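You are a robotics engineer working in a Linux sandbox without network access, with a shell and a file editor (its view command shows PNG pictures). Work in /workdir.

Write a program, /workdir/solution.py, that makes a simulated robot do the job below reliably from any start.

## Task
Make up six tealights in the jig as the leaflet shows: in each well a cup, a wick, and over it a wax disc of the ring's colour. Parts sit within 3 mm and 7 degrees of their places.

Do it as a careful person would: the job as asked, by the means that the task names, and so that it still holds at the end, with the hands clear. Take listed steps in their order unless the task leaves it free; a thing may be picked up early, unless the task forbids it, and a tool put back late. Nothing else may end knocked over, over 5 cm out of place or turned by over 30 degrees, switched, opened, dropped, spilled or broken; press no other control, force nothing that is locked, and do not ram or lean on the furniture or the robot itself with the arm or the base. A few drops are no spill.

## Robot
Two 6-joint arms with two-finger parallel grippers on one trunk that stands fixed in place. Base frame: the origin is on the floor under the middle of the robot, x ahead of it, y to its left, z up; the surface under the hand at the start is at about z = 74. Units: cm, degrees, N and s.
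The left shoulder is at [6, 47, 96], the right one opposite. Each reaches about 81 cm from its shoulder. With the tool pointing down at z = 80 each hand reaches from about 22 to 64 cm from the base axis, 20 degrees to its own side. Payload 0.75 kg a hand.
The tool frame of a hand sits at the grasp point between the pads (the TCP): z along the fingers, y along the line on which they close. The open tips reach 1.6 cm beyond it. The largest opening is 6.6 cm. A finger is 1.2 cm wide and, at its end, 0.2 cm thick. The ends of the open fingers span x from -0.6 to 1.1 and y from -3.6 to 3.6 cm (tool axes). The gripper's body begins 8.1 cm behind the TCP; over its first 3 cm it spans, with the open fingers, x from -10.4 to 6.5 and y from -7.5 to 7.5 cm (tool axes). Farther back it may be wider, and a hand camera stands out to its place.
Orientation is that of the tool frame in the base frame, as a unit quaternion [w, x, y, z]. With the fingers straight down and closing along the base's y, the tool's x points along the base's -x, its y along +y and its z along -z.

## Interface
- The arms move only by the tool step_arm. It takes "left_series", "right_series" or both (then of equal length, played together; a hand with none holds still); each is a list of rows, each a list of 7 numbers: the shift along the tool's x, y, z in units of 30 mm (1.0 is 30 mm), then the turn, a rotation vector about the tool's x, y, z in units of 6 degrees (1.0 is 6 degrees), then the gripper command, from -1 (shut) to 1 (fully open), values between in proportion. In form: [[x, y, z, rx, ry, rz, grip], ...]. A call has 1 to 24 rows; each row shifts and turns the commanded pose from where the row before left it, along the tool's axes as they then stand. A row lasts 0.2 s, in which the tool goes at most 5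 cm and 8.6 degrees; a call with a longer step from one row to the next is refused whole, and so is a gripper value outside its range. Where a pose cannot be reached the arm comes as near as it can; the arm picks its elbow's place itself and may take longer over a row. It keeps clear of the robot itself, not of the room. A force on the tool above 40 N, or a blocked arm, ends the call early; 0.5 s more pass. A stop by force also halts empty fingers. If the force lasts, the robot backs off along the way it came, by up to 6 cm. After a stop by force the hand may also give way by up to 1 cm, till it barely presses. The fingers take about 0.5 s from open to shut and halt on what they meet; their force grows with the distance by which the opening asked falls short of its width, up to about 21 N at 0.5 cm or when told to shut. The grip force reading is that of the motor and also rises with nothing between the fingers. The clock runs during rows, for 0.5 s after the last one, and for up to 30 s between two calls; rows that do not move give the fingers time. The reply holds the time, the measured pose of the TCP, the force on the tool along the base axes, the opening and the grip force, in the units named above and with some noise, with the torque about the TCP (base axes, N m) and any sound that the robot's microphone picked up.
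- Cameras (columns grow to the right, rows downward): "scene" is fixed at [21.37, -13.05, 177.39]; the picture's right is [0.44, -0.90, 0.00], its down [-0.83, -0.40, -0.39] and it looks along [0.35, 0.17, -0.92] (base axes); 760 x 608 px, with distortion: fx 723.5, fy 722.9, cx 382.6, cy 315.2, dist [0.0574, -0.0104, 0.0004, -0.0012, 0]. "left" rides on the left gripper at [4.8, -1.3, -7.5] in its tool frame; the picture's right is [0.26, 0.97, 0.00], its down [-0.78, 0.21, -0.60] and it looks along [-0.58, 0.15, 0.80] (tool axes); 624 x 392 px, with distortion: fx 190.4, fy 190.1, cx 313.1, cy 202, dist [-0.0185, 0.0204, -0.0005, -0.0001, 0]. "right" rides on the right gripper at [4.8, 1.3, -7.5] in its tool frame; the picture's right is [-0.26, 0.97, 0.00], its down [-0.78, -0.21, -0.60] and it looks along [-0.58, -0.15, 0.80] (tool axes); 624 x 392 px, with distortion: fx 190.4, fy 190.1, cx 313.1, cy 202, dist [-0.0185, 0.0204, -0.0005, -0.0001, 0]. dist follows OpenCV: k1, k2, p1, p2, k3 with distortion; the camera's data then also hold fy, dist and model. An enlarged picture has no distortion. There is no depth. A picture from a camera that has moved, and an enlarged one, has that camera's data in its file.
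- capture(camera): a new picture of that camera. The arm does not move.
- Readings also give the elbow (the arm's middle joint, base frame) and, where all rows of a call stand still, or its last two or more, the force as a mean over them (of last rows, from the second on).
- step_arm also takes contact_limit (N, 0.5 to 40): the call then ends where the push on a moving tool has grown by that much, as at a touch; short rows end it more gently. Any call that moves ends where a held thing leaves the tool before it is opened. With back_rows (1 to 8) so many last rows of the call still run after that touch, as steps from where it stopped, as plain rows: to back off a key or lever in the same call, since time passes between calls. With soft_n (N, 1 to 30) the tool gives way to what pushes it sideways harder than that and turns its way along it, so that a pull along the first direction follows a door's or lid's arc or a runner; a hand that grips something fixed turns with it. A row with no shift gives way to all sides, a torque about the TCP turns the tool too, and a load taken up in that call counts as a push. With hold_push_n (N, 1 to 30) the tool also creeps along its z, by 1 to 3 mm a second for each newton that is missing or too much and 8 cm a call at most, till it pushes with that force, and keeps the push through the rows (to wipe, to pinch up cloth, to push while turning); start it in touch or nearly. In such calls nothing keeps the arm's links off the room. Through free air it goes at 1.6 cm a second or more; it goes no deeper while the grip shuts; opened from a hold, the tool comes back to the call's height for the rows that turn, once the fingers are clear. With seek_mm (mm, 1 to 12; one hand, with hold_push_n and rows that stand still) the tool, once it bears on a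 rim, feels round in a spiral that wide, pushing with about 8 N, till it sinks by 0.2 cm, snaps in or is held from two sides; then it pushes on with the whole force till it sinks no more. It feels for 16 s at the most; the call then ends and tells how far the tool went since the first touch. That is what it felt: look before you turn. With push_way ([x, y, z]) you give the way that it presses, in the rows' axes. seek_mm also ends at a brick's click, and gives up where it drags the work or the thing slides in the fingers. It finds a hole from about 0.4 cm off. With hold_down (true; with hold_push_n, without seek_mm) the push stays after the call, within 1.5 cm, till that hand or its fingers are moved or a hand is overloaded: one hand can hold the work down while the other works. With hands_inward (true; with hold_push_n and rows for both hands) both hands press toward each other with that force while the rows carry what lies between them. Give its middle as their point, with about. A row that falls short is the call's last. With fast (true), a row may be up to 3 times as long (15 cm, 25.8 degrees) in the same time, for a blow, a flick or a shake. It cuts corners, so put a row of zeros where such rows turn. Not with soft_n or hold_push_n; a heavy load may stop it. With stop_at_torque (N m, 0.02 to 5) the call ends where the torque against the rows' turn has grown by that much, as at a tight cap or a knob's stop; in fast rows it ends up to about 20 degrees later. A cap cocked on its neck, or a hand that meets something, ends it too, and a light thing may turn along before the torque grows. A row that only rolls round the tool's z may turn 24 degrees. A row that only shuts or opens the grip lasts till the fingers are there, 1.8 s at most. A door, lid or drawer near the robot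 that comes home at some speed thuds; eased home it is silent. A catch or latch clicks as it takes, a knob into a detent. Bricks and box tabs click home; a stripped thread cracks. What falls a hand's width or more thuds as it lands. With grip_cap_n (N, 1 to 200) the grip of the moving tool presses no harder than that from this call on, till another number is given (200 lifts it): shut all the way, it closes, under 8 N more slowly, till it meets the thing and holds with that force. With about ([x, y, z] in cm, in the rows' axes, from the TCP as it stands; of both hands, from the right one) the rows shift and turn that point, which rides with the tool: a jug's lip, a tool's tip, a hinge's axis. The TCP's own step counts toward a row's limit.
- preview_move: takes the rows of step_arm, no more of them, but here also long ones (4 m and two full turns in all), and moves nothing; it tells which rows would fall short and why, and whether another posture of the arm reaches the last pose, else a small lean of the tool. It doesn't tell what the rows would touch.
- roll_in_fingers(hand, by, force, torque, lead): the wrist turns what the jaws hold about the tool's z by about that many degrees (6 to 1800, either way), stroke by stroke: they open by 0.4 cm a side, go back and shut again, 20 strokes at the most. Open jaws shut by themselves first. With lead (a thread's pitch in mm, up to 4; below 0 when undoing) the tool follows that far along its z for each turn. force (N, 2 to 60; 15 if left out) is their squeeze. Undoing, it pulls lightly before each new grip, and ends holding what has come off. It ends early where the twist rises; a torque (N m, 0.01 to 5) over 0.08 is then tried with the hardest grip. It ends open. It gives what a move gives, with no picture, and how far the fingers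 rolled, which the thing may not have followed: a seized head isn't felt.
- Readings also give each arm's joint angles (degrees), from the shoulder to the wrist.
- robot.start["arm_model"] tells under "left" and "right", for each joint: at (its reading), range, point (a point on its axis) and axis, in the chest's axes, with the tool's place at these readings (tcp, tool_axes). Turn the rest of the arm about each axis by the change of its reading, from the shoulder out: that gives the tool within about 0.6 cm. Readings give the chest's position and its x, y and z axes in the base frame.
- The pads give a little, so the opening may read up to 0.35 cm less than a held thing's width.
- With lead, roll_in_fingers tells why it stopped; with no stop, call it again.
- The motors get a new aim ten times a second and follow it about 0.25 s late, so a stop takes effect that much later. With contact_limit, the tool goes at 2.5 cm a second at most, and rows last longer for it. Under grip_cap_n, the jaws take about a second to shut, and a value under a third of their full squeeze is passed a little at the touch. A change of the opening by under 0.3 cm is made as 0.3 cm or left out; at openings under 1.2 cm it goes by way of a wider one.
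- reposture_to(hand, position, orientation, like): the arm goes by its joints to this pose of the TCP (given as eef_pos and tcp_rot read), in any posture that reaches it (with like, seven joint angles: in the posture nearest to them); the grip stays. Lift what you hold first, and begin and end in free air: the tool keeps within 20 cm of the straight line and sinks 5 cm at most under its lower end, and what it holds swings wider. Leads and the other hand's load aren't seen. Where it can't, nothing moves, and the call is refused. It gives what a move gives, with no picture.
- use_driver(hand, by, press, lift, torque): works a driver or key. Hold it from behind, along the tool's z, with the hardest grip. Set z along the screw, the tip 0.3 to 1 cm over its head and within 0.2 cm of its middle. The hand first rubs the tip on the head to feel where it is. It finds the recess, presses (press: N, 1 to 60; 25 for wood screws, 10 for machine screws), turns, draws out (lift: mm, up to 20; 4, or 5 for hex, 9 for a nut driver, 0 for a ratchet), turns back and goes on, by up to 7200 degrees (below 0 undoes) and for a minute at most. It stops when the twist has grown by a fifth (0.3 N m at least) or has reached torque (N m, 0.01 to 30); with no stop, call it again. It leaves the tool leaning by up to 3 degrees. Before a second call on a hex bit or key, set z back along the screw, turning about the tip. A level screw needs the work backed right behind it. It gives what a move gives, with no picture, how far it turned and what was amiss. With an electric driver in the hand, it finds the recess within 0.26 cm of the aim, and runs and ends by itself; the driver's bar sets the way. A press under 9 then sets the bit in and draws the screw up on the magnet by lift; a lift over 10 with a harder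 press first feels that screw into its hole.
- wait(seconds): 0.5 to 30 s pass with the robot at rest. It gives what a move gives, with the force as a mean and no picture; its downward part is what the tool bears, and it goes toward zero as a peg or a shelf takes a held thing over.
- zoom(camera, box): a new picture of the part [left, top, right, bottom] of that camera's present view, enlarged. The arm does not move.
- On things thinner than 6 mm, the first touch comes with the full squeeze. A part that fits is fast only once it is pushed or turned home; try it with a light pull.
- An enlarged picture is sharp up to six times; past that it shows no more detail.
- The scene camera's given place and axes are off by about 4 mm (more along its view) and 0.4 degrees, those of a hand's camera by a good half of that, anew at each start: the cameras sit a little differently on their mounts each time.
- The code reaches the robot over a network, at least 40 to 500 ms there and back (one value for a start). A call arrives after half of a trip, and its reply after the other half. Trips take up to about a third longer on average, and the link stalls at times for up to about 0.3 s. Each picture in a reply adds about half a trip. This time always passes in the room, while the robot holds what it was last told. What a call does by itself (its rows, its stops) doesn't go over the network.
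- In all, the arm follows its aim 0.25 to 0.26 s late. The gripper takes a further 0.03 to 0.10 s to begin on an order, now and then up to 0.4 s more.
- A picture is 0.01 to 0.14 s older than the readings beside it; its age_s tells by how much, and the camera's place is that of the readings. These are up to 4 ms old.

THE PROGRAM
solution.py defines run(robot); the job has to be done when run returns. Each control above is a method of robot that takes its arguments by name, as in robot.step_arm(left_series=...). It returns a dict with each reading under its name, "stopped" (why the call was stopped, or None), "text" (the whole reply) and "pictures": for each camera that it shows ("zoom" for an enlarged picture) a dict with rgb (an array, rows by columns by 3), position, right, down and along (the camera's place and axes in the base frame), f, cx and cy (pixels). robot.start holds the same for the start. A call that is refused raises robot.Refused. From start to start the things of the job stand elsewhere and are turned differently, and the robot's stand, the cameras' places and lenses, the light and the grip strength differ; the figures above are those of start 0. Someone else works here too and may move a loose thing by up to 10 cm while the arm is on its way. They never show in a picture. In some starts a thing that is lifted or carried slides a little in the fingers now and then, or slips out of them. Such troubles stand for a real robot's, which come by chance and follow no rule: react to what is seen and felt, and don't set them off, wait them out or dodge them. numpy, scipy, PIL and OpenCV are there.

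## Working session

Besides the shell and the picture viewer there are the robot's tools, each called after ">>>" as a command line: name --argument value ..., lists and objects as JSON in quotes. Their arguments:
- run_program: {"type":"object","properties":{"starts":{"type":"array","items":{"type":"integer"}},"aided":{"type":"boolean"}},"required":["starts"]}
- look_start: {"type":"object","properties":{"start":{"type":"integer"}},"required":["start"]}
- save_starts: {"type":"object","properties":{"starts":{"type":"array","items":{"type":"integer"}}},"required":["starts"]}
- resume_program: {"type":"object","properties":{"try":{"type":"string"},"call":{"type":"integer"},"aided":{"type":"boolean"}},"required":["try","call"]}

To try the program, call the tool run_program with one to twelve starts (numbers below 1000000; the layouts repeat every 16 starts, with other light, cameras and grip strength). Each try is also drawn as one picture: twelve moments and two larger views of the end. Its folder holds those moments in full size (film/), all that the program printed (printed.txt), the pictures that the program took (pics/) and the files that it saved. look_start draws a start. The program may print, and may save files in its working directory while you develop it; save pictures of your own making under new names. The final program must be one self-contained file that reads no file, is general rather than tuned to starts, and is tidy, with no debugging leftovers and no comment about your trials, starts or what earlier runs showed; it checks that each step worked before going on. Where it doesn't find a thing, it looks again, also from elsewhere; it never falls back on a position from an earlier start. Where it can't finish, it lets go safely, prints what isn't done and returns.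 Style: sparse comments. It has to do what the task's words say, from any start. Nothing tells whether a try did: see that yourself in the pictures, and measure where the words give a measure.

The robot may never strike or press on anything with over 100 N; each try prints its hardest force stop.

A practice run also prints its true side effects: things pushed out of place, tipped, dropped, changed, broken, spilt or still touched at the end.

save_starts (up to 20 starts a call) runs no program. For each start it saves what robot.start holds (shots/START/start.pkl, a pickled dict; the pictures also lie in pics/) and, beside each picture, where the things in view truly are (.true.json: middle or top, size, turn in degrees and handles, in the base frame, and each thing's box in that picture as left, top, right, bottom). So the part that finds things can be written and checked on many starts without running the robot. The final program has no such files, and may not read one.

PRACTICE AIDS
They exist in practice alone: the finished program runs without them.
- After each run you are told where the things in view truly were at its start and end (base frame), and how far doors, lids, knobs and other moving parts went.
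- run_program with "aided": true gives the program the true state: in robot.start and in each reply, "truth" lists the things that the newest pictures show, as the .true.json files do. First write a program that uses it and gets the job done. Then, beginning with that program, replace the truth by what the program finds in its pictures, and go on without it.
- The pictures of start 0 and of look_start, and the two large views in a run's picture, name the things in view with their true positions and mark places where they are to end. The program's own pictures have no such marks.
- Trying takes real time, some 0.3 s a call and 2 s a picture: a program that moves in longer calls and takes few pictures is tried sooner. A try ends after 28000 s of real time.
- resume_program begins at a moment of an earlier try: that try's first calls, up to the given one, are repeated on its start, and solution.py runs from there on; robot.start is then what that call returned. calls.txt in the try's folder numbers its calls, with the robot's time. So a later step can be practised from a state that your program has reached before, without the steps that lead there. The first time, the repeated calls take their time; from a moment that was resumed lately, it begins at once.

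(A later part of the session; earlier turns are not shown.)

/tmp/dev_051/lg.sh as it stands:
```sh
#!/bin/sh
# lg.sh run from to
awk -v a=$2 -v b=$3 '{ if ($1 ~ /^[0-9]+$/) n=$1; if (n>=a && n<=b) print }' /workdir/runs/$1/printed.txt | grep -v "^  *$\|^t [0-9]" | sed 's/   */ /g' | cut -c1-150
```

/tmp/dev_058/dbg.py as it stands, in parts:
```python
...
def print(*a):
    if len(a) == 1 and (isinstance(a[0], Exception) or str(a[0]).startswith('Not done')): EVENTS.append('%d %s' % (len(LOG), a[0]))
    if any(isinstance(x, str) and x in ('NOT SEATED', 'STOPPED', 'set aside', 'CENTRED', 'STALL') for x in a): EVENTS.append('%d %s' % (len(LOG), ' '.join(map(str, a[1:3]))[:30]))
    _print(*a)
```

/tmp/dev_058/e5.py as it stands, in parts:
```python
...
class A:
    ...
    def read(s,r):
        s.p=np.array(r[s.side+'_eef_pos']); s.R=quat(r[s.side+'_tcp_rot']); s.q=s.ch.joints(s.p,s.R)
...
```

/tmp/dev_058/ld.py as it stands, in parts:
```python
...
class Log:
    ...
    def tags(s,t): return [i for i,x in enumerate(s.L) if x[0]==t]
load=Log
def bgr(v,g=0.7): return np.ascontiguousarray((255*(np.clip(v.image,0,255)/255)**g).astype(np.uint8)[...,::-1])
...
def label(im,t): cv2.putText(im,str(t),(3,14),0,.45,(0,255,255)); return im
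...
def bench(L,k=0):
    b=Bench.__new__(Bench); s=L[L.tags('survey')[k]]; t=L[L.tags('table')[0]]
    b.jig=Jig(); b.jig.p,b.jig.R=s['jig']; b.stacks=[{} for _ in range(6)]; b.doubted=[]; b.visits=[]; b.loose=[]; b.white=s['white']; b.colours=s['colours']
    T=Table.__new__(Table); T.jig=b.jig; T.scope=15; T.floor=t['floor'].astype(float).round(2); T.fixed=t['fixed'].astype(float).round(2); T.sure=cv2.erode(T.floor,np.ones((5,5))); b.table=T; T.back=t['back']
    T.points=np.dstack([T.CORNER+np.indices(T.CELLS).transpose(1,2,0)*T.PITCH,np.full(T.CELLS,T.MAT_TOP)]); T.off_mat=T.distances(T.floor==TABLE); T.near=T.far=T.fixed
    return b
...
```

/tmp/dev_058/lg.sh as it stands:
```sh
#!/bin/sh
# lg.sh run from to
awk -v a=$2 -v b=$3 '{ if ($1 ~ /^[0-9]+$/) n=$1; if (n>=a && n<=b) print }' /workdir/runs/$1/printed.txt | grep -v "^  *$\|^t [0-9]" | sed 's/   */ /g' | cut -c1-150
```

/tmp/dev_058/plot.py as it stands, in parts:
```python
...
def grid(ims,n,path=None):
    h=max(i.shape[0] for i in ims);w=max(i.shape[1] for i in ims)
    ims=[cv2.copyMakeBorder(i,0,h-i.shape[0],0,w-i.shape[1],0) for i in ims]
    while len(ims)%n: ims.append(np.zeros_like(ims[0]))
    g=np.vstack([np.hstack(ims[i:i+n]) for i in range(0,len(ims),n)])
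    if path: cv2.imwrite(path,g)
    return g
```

View /tmp/a.png

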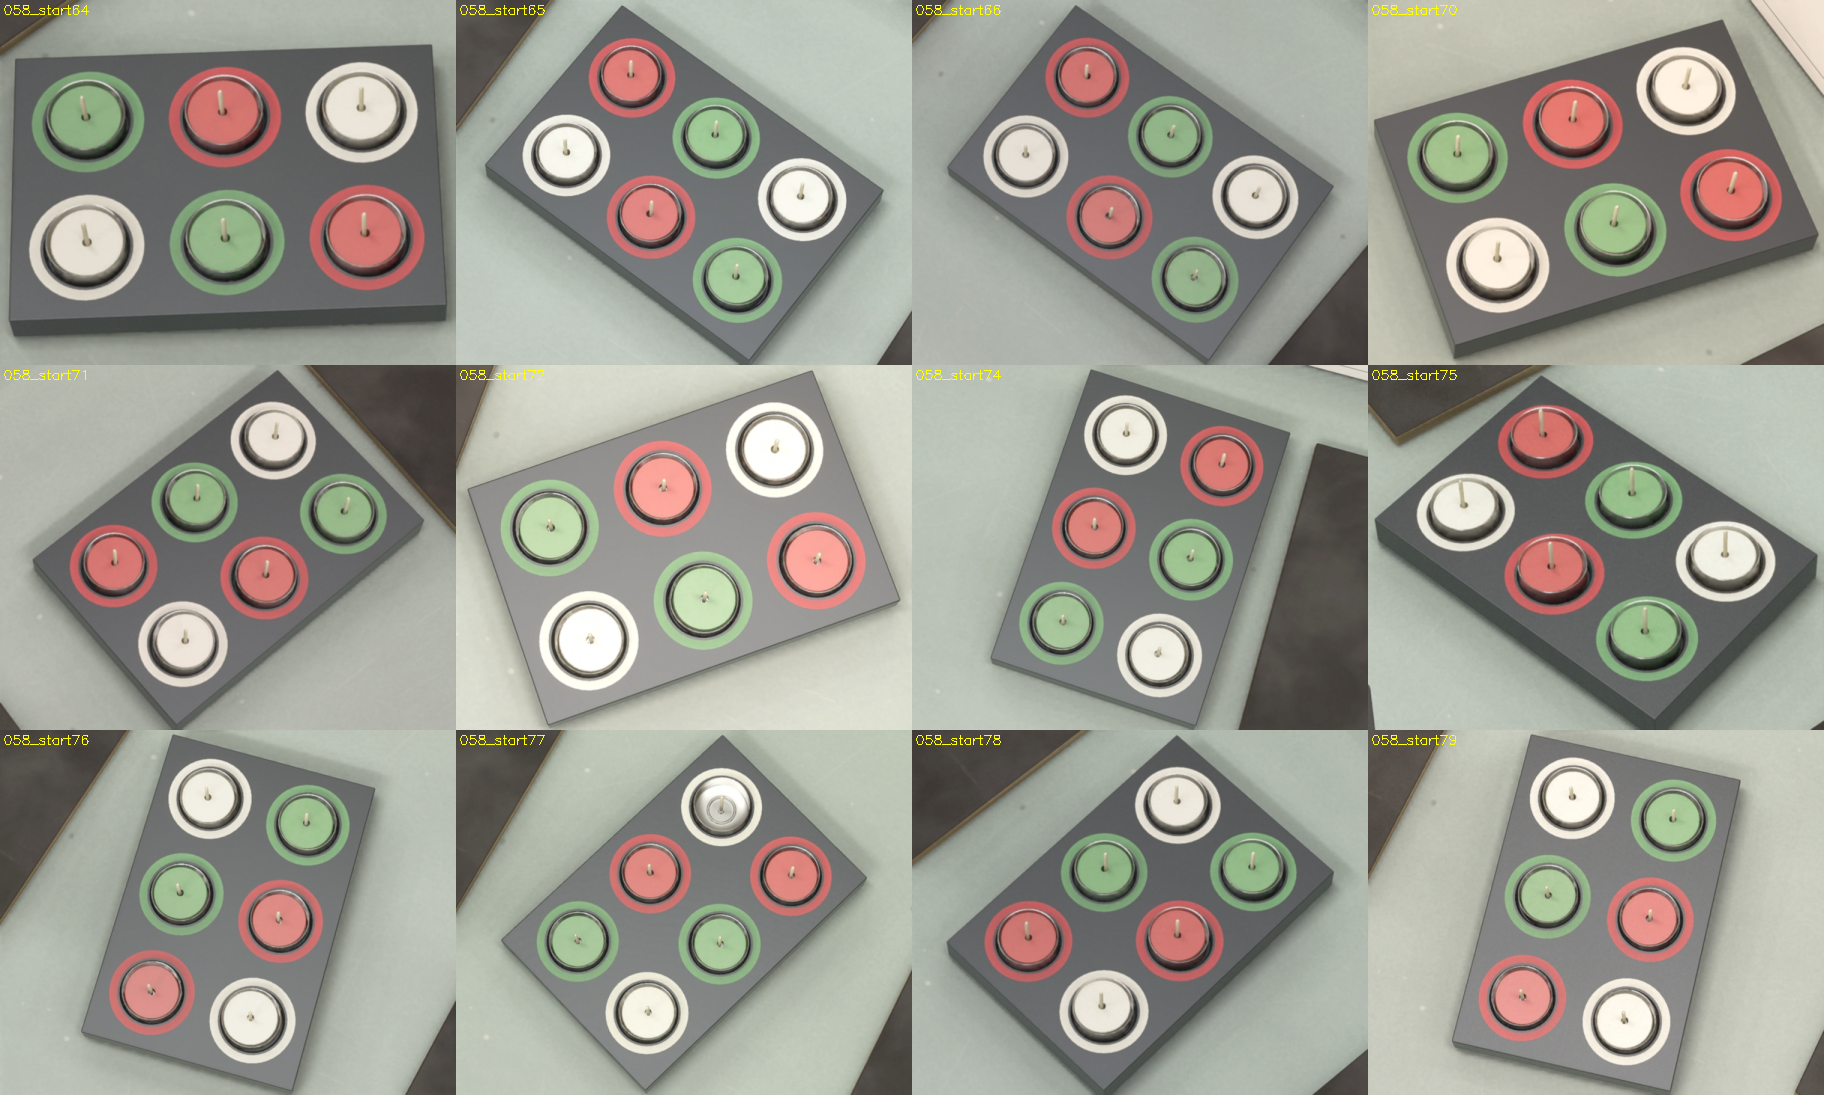

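```bash
cd /workdir && sh dev/lg.sh 058_start77 300 345 | grep -v settle; cat > /tmp/w7.py <<'EOF'
exec(open('/workdir/dev/ld.py').read())
L=load('058_start77')
for i in L.tags('survey'): 
    if 300<i<350: print(i,L[i]['loose'])
ims=[]
for i in range(304,340):
    if L.L[i][0] in ('look',): ims.append(label(cv2.resize(bgr(L[i]['v'],0.8),(312,196),interpolation=cv2.INTER_AREA),i))
ims=ims[:6]+ims[-2:]
v=L[[i for i in L.tags('scene') if i>336][0]]['v']
grid(ims,4,'/tmp/a.png'); cv2.imwrite('/tmp/b.png',bgr(v,0.8))
L=load('058_start72'); b=bench(L); v=L[L.tags('end')[0]]['v']; print(b.white,b.colours)
EOF
python3 /tmp/w7.py; sh dev/lg.sh 058_start72 315 350 | grep -v settle
```

```text
 300 1289 held [ 0.56 -0.02 2.29] beta 22 d [ 0.01 -0. 0. ] 0.1 deg s0.72 w 3.35
 302 1289 jig d [-0.03 -0.04 0. ] -0.05 deg q0.88
 302 1289 SEATED 1 <wick [28.93 4.34 75.67] t0@73 s0.49> off [-0.04 -0.04 0.01]
 303 1307 DIP 1 [-0.3 0.2 0. ] depth 0.38 [-4.3, -5.8, 3.1]
 305 1314 SEATED 1 <disc [28.95 4.48 75.71] t0@43 s0.71> off [-0.03 0.1 -0.05]
 308 1323 ident <cdisc [ 66.96 -20.17 74.89] t32@1 s0.70> hover -0.01
 309 1323 grasp right tilt 31 beta 60 [ 0.52 -0. 1.55] q [ 22. 17. -39. 10. 39. -3.] room [0.02]
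 311 1340 held [0.97 0. 1.67] beta 66 d [0.4 0. 0.09] 6.1 deg s0.23 w 0.00
the disc is not in the fingers as it was
 332 1350 survey [34.51 -0.42 76.2 ] -14.62 [0, 0, 1] [0, 0, 1]
 335 1398 ident <cdisc [ 71.32 -26.9 74.07] t0@125 s0.84> hover 0.07
no room to grip the disc
 338 1410 survey [34.51 -0.42 76.2 ] -14.62 [0, 0, 1] [0, 0, 1]
 341 1420 ident <cdisc [ 71.27 -26.91 74.09] t0@-175 s0.85> hover 0.09
no room to grip the disc
 344 1432 survey [34.51 -0.42 76.2 ] -14.62 [0, 0, 1] [0, 0, 1]
332 [<cdisc [ 71.32 -26.87  74.05] t2@147 s0.86>]
338 [<cdisc [ 71.32 -26.9   74.07] t0@125 s0.84>]
344 [<cdisc [ 71.27 -26.91  74.09] t0@-175 s0.85>]
0.00014400482 ['cream', 'green', 'green', 'red', 'red', 'cream']
 315 1251 held [0.27 0.02 2.27] beta 16 d [-0.01 0. 0.03] 0.2 deg s0.67 w 3.39
 317 1251 jig d [ 0.01 -0.04 -0.04] 0.02 deg q0.61
 317 1251 SEATED 5 <wick [41.53 -1.18 75.64] t0@14 s0.62> off [-0.04 -0.02 0. ]
 318 1270 DIP 1 [ 0. -0.1 0. ] depth 0.38 [-5.9, -6.5, 4.9]
 320 1278 SEATED 5 <disc [41.6 -1.2 75.63] t0@77 s0.75> off [ 0.03 -0.05 -0.11]
 321 1302 stroke [26.88 -2.78 76.19] [0.82 0.57] 6.00 False from [34.32 0.21 76.19] -37.47
 322 1320 stroke [34.22 -2.25 76.15] [0.9 0.44] 6.00 False from [39.19 2.54 76.15] -46.10
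 323 1335 stroke [33.72 10.28 76.23] [ 0.94 -0.34] 4.50 False from [43.49 6.25 76.23] -37.59
 324 1352 stroke [36.21 2.47 76.17] [0.77 0.63] 3.00 False from [46.81 3.88 76.17] -32.66
 328 1380 stroke [55.62 7.55 76.2 ] [-0.86 -0.5 ] 6.00 False from [47.99 5.1 76.2 ] -41.68
 329 1398 stroke [52.06 3.06 76.2 ] [-0.86 -0.51] 4.50 False from [42.9 1.97 76.2 ] -41.66
 330 1416 stroke [49.23 0.15 76.16] [-0.92 -0.39] 5.25 False from [40.01 0.23 76.16] -48.90
 331 1434 stroke [42.49 1.37 76.22] [-0.95 -0.31] 3.00 False from [35.71 -1.05 76.22] -53.88
 340 1464 SEATED 2 <disc [31.11 -4.19 75.61] t0@68 s0.74> off [ 0.09 0.09 -0.16]
 341 1487 stroke [28.12 -6.43 76.22] [0.8 0.6] 6.00 False from [33.64 -2.29 76.22] -53.14
 342 1504 stroke [31.7 -1.3 76.17] [0.96 0.29] 4.50 False from [38.53 0.97 76.17] -55.13
 343 1522 stroke [36.55 -0.9 76.22] [0.97 0.23] 5.25 False from [42.43 2.71 76.22] -58.46
Not done: 1 of the wells lack their disc.
```

View /tmp/a.png

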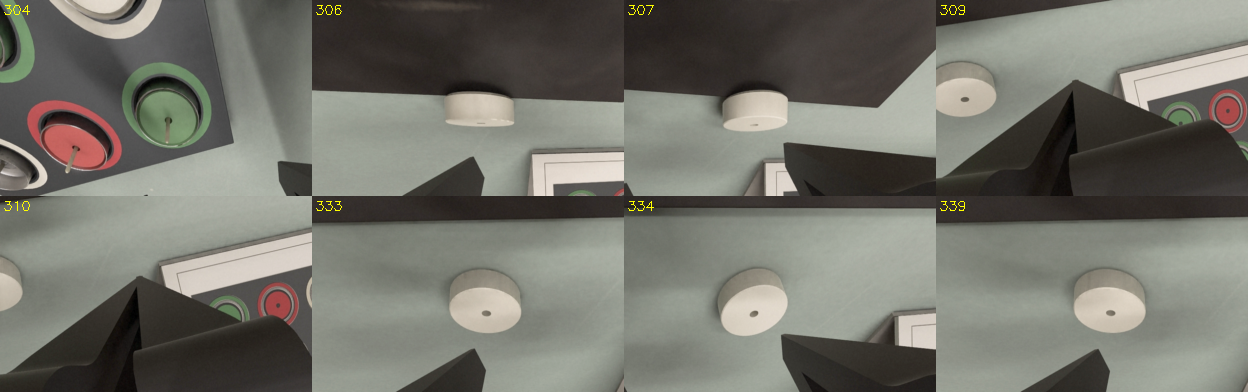

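View /tmp/b.png

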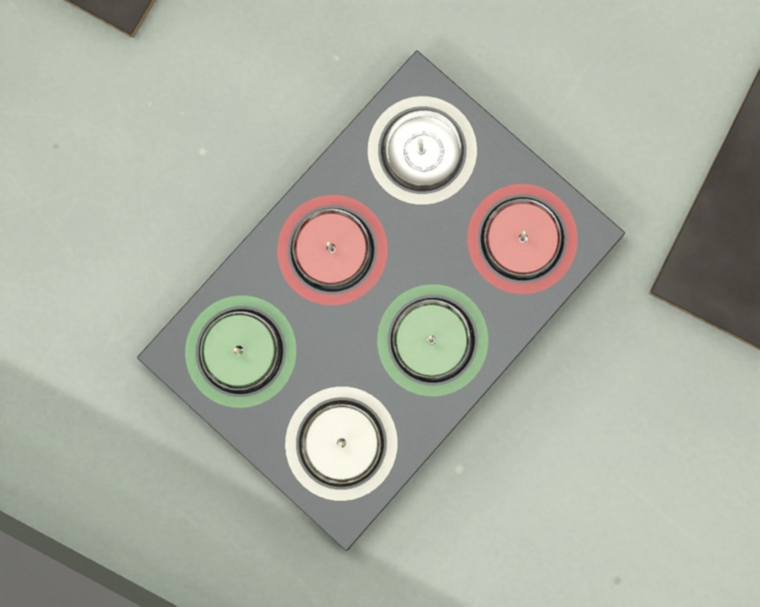

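```bash
cd /workdir && wc -l dev/p?_*.py && cat dev/p5_plan.py
```

```text
  127 dev/p1_geom.py
  237 dev/p2_arm.py
  217 dev/p3_see.py
  248 dev/p4_parts.py
  328 dev/p5_plan.py
  299 dev/p6_job.py
  401 dev/p7_do.py
 1857 total


# ---------------------------------------------------------------- the table

def lattice(*ranges):
    return np.array(list(product(*(np.linspace(a, b, int(abs(b - a) / 1.3) + 1) for a, b in ranges))))


def finger_points():
    share = np.linspace(0, 1, 10)[:, None, None] ** 1.6
    rings = np.concatenate([TIP + share * (FINGER[1] - TIP), np.linspace(FINGER[1], FINGER[2], 3)[1:]])
    between = [rings[:, :2] + share * (rings[:, 2:] - rings[:, :2]) for share in (0, 0.33, 0.67, 1)]
    return np.reshape(between, (-1, 3))


TIP = FINGER[0]
FINGER_POINTS = finger_points()
BODY_POINTS = np.vstack([lattice((-4, 4), (-7.5, 7.5), (-8.1, -8.1)), lattice((-10.4, -4), (-3, 3), (-8.1, -8.1)),
                         lattice((-14, -14), (-3, 3), (-13, -13)), lattice((5, 6.4), (-2.7, 2.7), (-7.2, -7.2))])


class Table:
    """A height map of the table, its two mats and whatever else stands on it."""
    PITCH, CORNER, CELLS = 0.2, np.array([14.0, -62.0]), (380, 620)
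    MAT, MAT_TOP = np.array([13.0, 11.0]), TABLE + 0.9

    def __init__(self, view, jig):
        self.jig, self.scope = jig, 15
        self.points = np.dstack([self.CORNER + np.indices(self.CELLS).transpose(1, 2, 0) * self.PITCH,
                                 np.full(self.CELLS, self.MAT_TOP)])
        x, y = self.points[..., 0], self.points[..., 1]
        photo = cv2.GaussianBlur(view.colour(self.points), (0, 0), 1) + 1
        seen = view.shows(self.points) & (x > 30) & (x < 82) & ~self.inside(jig.p, jig.R, jig.HALF + 2)
        bare = np.median(photo[seen & (x < 38) & (abs(y) < 40)], axis=0)
        dark = np.where(photo.sum(-1) < 0.5 * bare.sum(), 1, -1).astype(np.float32) * seen
        self.floor = np.full(self.CELLS, TABLE)
        for _ in range(2):
            p, R, _ = align(self.mat_outline, *self.find_mat(dark), [view], (0.8, 0.5, 0.3), [1, 1, 1e5, 1e8, 1e8, 1])
            self.floor[self.inside(p, R, self.MAT)], dark[self.inside(p, R, self.MAT)] = self.MAT_TOP, -1
            seen &= ~self.inside(p, R, self.MAT + 1)
        tint = norm(photo / photo.sum(-1, keepdims=True) - bare / bare.sum(), axis=-1)
        other = cv2.morphologyEx(((tint > 0.018) & seen).astype(np.uint8), cv2.MORPH_CLOSE, np.ones((5, 5)))
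        other = cv2.morphologyEx(other, cv2.MORPH_OPEN, np.ones((25, 25))) * (x > 38)
        depth = cv2.distanceTransform(other, cv2.DIST_L2, 3) * self.PITCH
        # Behind the mats the leaflet leans back; other large things are taken for trays.
        self.back = x[self.floor > TABLE].max() + 3.5
        self.fixed = np.maximum.reduce([self.floor, TABLE + 1.7 * (x - self.back),
                                        TABLE + other * (x < self.back) * np.clip(2.2 + 0.6 * depth, 3, 7)])
        self.fixed[x < 18.5] = TABLE + 13  # the robot itself
        self.near = self.far = self.fixed
        self.sure = cv2.erode(self.floor, np.ones((5, 5)))
        self.off_mat = self.distances(self.floor == TABLE)

    def inside(self, p, R, half):
        return (abs((self.points - p) @ R[:, :2]) < half).all(-1)

    def find_mat(self, dark):
        small, best = np.ascontiguousarray(dark[::2, ::2]), (-np.inf,)
        offsets = (np.indices((101, 101)).transpose(1, 2, 0) - 50) * 2 * self.PITCH
        for yaw in rad(np.arange(-90, 90, 3)):
            beyond = (abs(offsets @ about(2, yaw)[:2, :2]) - self.MAT).max(-1)
            score = cv2.filter2D(small, -1, 2.0 * (beyond < 0) - (beyond < 2), borderType=cv2.BORDER_CONSTANT)
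            i, j = np.unravel_index(score.argmax(), score.shape)
            best = max(best, (score[i, j], yaw, 2 * i, 2 * j))
        return self.points[best[2:]], about(2, best[1])

    def mat_outline(self, p, R, view):
        sides, t = heading(np.arange(4) * np.pi / 2)[:, None], np.linspace(-0.95, 0.95, 30)[:, None]
        tangents = np.cross(UP, sides) + 0 * t
        points = p + ((sides + t * tangents) * np.r_[self.MAT, 0]).reshape(-1, 3) @ R.T
        seen = view.shows(points)
        return points[seen], (tangents.reshape(-1, 3) @ R.T)[seen], np.ones(seen.sum())

    def cell(self, points):
        index = np.clip(np.round((points[..., :2] - self.CORNER) / self.PITCH), 0, np.subtract(self.CELLS, 1))
        return tuple(np.moveaxis(index.astype(int), -1, 0))

    def ground(self, points):
        """The height of what a part at these points surely rests on."""
        local = ((points - self.jig.p) @ self.jig.R)[..., :2]
        in_well = norm(local[..., None, :] - Jig.WELLS[:, :2], axis=-1).min(-1) < 2.3
        on_jig = (abs(local) < Jig.HALF - 0.4).all(-1)
        return np.where(on_jig, Jig.TOP - Jig.DEPTH * in_well, self.sure[self.cell(points)])

    def on_mat(self, part):
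        return self.sure[self.cell(part.middle)] > TABLE

    def may_hold(self, p):
        """Whether a part can have got to this point."""
        near = self.off_mat[self.cell(p)] < self.scope or norm(p - self.jig.p) < self.scope + 10
        return near and self.fixed[self.cell(p)] < TABLE + 3.4

    def oddness(self, part):
        """How unlikely it is that a part lies like this: it leans only where the ground has a step."""
        lean = abs(angle_between(RESTING[part.shape], UP) - part.tilt).min()
        propped = np.ptp(self.ground(part.middle + 2.3 * cone((90, 16)))) > 0 and lean > 10
        return 0.2 * max(abs(self.hover(part)) - 0.3, 0) + (0.03 if propped else 0.15) * min(lean / 2, 1)

    def hover(self, part):
        points = part.surface()
        return (points[:, 2] - self.ground(points)).min()

    def rest(self, part, eye):
        """Slide the part along the line of sight till it lies on the ground."""
        ray = unit(part.middle - eye)
        for _ in range(2):
            part = replace(part, p=part.p - ray * self.hover(part) / ray[2])
        return part

    def heights(self, parts, with_jig=True):
        heights = self.fixed.copy()
        if with_jig:
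            heights[self.inside(self.jig.p, self.jig.R, Jig.HALF)] = Jig.TOP
        for part in parts:
            points = part.surface()
            np.maximum.at(heights, self.cell(points), points[:, 2])
        return heights

    def distances(self, free):
        return cv2.distanceTransform(free.astype(np.uint8), cv2.DIST_L2, 5) * self.PITCH

    def gaps(self, heights):
        """Distance from each cell to the nearest thing on the table or to its front edge."""
        return self.distances((heights <= TABLE) & (self.points[..., 0] > 20))

    def beware(self, heights):
        self.near, self.far = cv2.dilate(heights, np.ones((3, 3))) + 0.12, cv2.dilate(heights, np.ones((9, 9))) + 0.5

    def room(self, p, R, openings):
        """How far the hand stays above the heights to beware of, at each of these poses."""
        fingers = np.vstack([(FINGER_POINTS + [0, w / 2, 0]) * [1, side, 1] for w in openings for side in (-1, 1)])
        gaps = []
        for points, heights in ((fingers, self.near), (BODY_POINTS, self.far)):
            points = p[:, None] + points @ np.swapaxes(R, 1, 2)
            gaps.append((points[..., 2] - heights[self.cell(points)]).min(1))
        return np.minimum(*gaps)


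# ---------------------------------------------------------------- planning

SQUEEZE = 8  # newtons
SPARE = 1.3  # how much wider than a part the fingers come and go


def strain(arm, p, R):
    """How awkward these tool poses are; infinite where out of reach. A stretched arm holds its aim badly."""
    cost, tilt = np.full(len(p), np.inf), angle_between(R[..., 2], -UP)
    near = tilt < 66
    near[near] = arm.chain.margin(arm.chain.joints(p[near], R[near])) > -10 if near.any() else False
    if near.any():
        q = arm.solve(p[near] + np.array([[UP * 0], [UP * 4]]), np.stack([R[near]] * 2))
        margin, (_, _, elbow, forearm, _, roll) = arm.chain.margin(q).min(0), q[0].T
        cost[near] = np.where(margin > 0, 3 / (abs(margin) + 1.5) + 0.4 * (forearm ** 2 + roll ** 2)
                              + 0.35 / np.tan(np.clip(-elbow, 0.3, np.pi / 2)) ** 2 + (tilt[near] / 45) ** 2, np.inf)
    return cost


def leans(arm, p, most=54):
    """Tool orientations at this point that lean every way, with the hand camera toward the shoulder."""
    bearing = about(2, arm.chain.joints(p, TOOL_DOWN)[0])
    return bearing @ swing(UP, cone((0.01, 1), *((tilt, 16) for tilt in range(6, most + 1, 6)))) @ TOOL_DOWN


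def cup_holds(R, lean):
    outline = np.linspace([FINGER[1, 0], TIP[0], TIP[2]], [TIP[0], TIP[2], FINGER[1, 2]], 80).reshape(-1, 3) @ R.T
    for overlap, side in product((0.5, 0.65, 0.8), (-1, 1)):
        rim = outline[:, 2].min() + overlap
        sunk = outline[outline[:, 2] < rim, 0]
        if abs(lean) < 61 and np.ptp(sunk) < 2.4:
            p = [-(sunk.min() + sunk.max()) / 2, side * CUP.pinch, CUP.height - rim]
            yield p, (lean / 25) ** 2 + 4 * (0.8 - overlap) + 3 * max(np.ptp(sunk) - 1.9, 0)


def wick_holds(R, lean):
    helpless = 4 * (lean > 85) + 4 * (lean > 95) + 8 * (lean < -70)  # the hand could not stand it up
    for height, (aside, depth) in product((1.1, 1.4, 1.8, 2.3), ((0.1, 0.45), (0.1, 0.3), (0.35, 0.16), (-0.3, 0.16))):
        p = height * UP - R @ [aside, 0, 1.6 - depth]
        foot = (np.linspace([-0.75, 0, 0.1], [0.75, 0, 0.1], 7) - p) @ R
        if not np.any((foot[:, 2] < 1.75) & (abs(foot[:, 0] - 0.15) < 1.25 - 0.22 * foot[:, 2])):
            shallow = 6 * (0.45 - depth) * np.sin(rad(lean)) ** 2 + 5 * abs(aside - 0.15)
            yield p, (lean / 35) ** 2 + 2.3 - height + shallow + helpless


def disc_holds(R, lean):
    slant = min(abs(lean), 180 - abs(lean))
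    if slant > 55:
        yield DISC.height / 2 * UP - 1.25 * R[:, 2], (lean / 25) ** 2
        return
    corner = TIP[-1 if R[2, 0] * R[2, 2] > 0 else 0, 0]
    touch = np.sign(corner) * 0.4 * min(slant / 25, 1)
    for level in (0.2, 0.35, 0.5, 0.65):
        overlap = DISC.height - level - abs(corner - touch) * np.sin(rad(slant))
        if overlap > 0.3:
            height = DISC.height - overlap if abs(lean) < 90 else overlap
            shallow = 10 * max(0.62 - overlap, 0) + 3 * abs(level - 0.5)
            yield height * UP - R @ [touch, 0, 1.6], (lean / 25) ** 2 + shallow


def holds(ways, width):
    """Ways to hold a part: tool poses in its frame, closing along its y, each with its drawback and width."""
    leaning = [(about(1, -rad(lean)) @ TOOL_DOWN, lean) for lean in np.arange(-150, 151, 7.5)]
    return [(p, R, cost, width) for R, lean in leaning for p, cost in ways(R, lean)]


def foot_holds():
    """A lying wick can also be taken across its foot or by the foot's faces, if only to be laid down elsewhere."""
    for aside in (-0.2, 0.1, 0.35):
        for R in about(1, rad(np.arange(90, 271, 7.5))) @ TOOL_DOWN:
            yield -R @ [aside, 0, 1.28], R, 19 + 5 * abs(aside - 0.1), 1.45
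        for side, askew in product((-1, 1), (0, 15, 30)):
            R = about(0, side * rad(90 - askew))
            yield [0, 0.55 * side, 0] - R @ [aside, 0, 1.33], R, 20 + 5 * abs(aside - 0.1) + (askew / 15) ** 2, 0.1


HOLDS = {shape: [np.array(column) for column in zip(*rows)] for shape, rows in (
    (CUP, holds(cup_holds, 0.1)), (WICK, holds(wick_holds, 0.1) + list(foot_holds())), (DISC, holds(disc_holds, 3.3)))}


def grasps(arm, table, part, slack):
    """Every hold turned round the part's axis, as tool poses with their costs."""
    p, R, _, widths = HOLDS[part.shape]
    spins = upright(part.axis) @ about(2, rad(np.arange(0, 360, 10 if part.tilt > 10 else 15)))
    p, R = part.p + p @ np.swapaxes(spins, 1, 2), spins[:, None] @ R
    cost = strain(arm, p.reshape(-1, 3), R.reshape(-1, 3, 3)).reshape(p.shape[:2])
    for width in set(widths):
        fit = np.isfinite(cost) & (widths == width)
        room = table.room(p[fit], R[fit], (width, width + SPARE))
        cramped = 0.6 * np.exp(-np.maximum(room, 0) / 0.3) - 60 * np.minimum(room, 0)
        cost[fit] += np.where(room > -slack, cramped, np.inf)
    return p, R, cost


def deliveries(held, goal, like, tilt):
    """Tool poses that give the held part the goal's pose, but for a tilt that spares the wrist."""
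    R = swing(like @ held.axis, goal.axis) @ like
    R = turn(unit(np.cross(R[:, 2], -UP)) * rad(tilt)) @ R
    R = turn(rad(np.arange(0, 360, 10))[:, None] * goal.axis) @ R
    return goal.p - R @ held.p, R


def unlike(R, like):
    """A cost for turning away from an orientation chosen before."""
    return 0 if like is None else 1.5 * np.sqrt(np.maximum(3 - (R * like).sum((-1, -2)), 0))


def centred(held):
    """The pose that a part takes between the closed fingers."""
    if held.shape is WICK and abs(held.axis[1]) > 0.7:
        return replace(held, p=held.p * [1, 0, 1], R=upright(unit(held.axis * [0, 1, 0])))
    middle, R = held.middle, upright(unit(held.axis * [1, 0, 1]))
    middle[1] = np.sign(middle[1]) * held.shape.pinch
    return replace(held, p=middle - R[:, 2] * held.shape.height / 2, R=R)


def locate(held, views):
    """Where a part is between the fingers, from views in the tool frame. It can only have slid or swung there."""
    axes = about(1, rad(np.arange(-24, 25, 6))) @ held.axis
    across = unit(np.cross(held.p - views[0].position, [0, 1, 0]))
    guesses = [replace(held, p=held.p + slide * across) for slide in (0, -0.2, 0.2, -0.4, 0.4)]
    guesses += [centred(guess) for view in views for guess in match(held.shape, axes, [view], held.middle, 0.8, 3)]
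    fits = [refine(guess, views, (0.14, 0.14, 0.1, 0.07, 0.06), (100, 400, 100, 3000, 300, 3000)) for guess in guesses]
    best = max(fits, key=lambda fit: fit.score - 0.08 * norm(fit.middle - held.middle)
               - 0.004 * angle_between(fit.axis, held.axis))
    return replace(best, colour=held.colour)


def xy(z):
    return np.stack([z.real, z.imag], -1)


def slides(centre, yaw, contacts, ways, steps):
    """Where the jig goes, step by step, under a fingertip; plane vectors are complex numbers."""
    path, ways, gyration = [], ways * np.exp(1j * yaw) * Jig.STEP, Jig.GYRATION ** 2
    for _ in range(steps):
        lever = contacts * np.exp(1j * yaw)
        shift = (gyration * ways + lever * (ways * lever.conj()).real) / (gyration + abs(lever) ** 2)
        centre, yaw = centre + shift, yaw + (shift * lever.conj()).imag / gyration
        path.append((centre, yaw))
    return tuple(np.stack(column, -1) for column in zip(*path))


def handles(wells):
    """Where and which way a fingertip can push the jig: on its sides, and in the given wells."""
    rows = [(complex(*Jig.WELLS[well, :2]) + 2 * way, way, True)
            for well in wells for way in np.exp(1j * np.arange(16) * np.pi / 8)]
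    for side, share, slant in product(range(4), np.linspace(-0.8, 0.8, 9), rad([-18, 0, 18])):
        out, half = 1j ** side, np.roll(Jig.HALF, side)
        rows.append((out * (half[0] + 1j * share * half[1]), -out * np.exp(1j * slant), False))
    return tuple(np.array(column) for column in zip(*rows))


def next_stroke(table, heights, shoulder, goal, remaining, wells):
    """The first stroke (point, way, length, in a well) of a cheap series that slides the jig to the goal, if any."""
    gaps, finger_room = table.gaps(heights), table.distances(heights <= Table.MAT_TOP)
    contacts, ways, hooked = handles(wells)
    rim = [[x, y] for x, y in product(np.linspace(-1, 1, 21), np.linspace(-1, 1, 15)) if max(abs(x), abs(y)) == 1]
    rim, lengths = np.array(rim) * Jig.HALF @ [1, 1j], Jig.STEP * np.arange(1, 9)
    centre, yaw, cost, first = np.array([[complex(*table.jig.p[:2])]]), np.array([[table.jig.yaw]]), np.zeros(1), None
    left = remaining(centre - goal[0], wrap(yaw - goal[1])).item()
    urgency, plans = max(4 / left, 1), []
    for _ in range(6):
        point, way = centre + contacts * np.exp(1j * yaw), ways * np.exp(1j * yaw)
        out = (point[..., None] + way[..., None] * lengths) - complex(*shoulder[:2])
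        reach = np.maximum(abs(out), abs(point - complex(*shoulder[:2]))[..., None])
        outward = (way[..., None] * out.conj()).real / abs(out)
        ramp = np.maximum(-outward, 0) * np.maximum(reach - np.where(hooked, 55, 47)[:, None], 0)
        cramped = finger_room[table.cell(xy(point - way))][..., None] < 1.2
        blocked = (reach > 69) | np.where(hooked[:, None], outward > 0.3, cramped)
        by_trunk = np.maximum(25.5 - np.minimum(out.real + shoulder[0], point.real[..., None]), 0)
        hemmed_in = np.maximum(23.5 - (point - 7 * way).real, 0)[..., None] * np.maximum(outward, 0) ** 2
        centres, yaws = slides(centre, yaw, contacts, ways, len(lengths))
        gap = gaps[table.cell(xy(centres[..., None] + rim * np.exp(1j * yaws)[..., None]))].min(-1)
        total = cost[:, None, None] + 1 + (np.maximum(reach - 55, 0) / 12) ** 2 + (ramp / 8) ** 2 + 100 * blocked \
            + 2 * by_trunk ** 2 + hemmed_in + np.cumsum(2 * np.maximum(0.7 + 0.12 * lengths - gap, 0) ** 2, -1)
        outlook = total + urgency * remaining(centres - goal[0], wrap(yaws - goal[1]))
        order = np.argsort(outlook, axis=None)[:400]
        spots = np.round(np.c_[xy(centres.flat[order]), 12 * yaws.flat[order]])
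        picked = np.unravel_index(order[np.sort(np.unique(spots, axis=0, return_index=True)[1])[:14]], outlook.shape)
        first = np.c_[picked[1], picked[2]] if first is None else first[picked[0]]
        centre, yaw, cost = centres[picked][:, None], yaws[picked][:, None], total[picked]
        rests = outlook[picked] - cost
        plans += [(price + 2 * rest, *stroke) for price, rest, stroke in zip(cost, rests, first)
                  if rest < 0.8 * urgency * left and price < 100]
    if not plans:
        return None
    _, handle, length = min(plans)
    point, way = (table.jig.R[:, :2] @ xy(z[handle]) for z in (contacts, ways))
    return table.jig.p + point, unit(way * [1, 1, 0]), lengths[length], hooked[handle]
```

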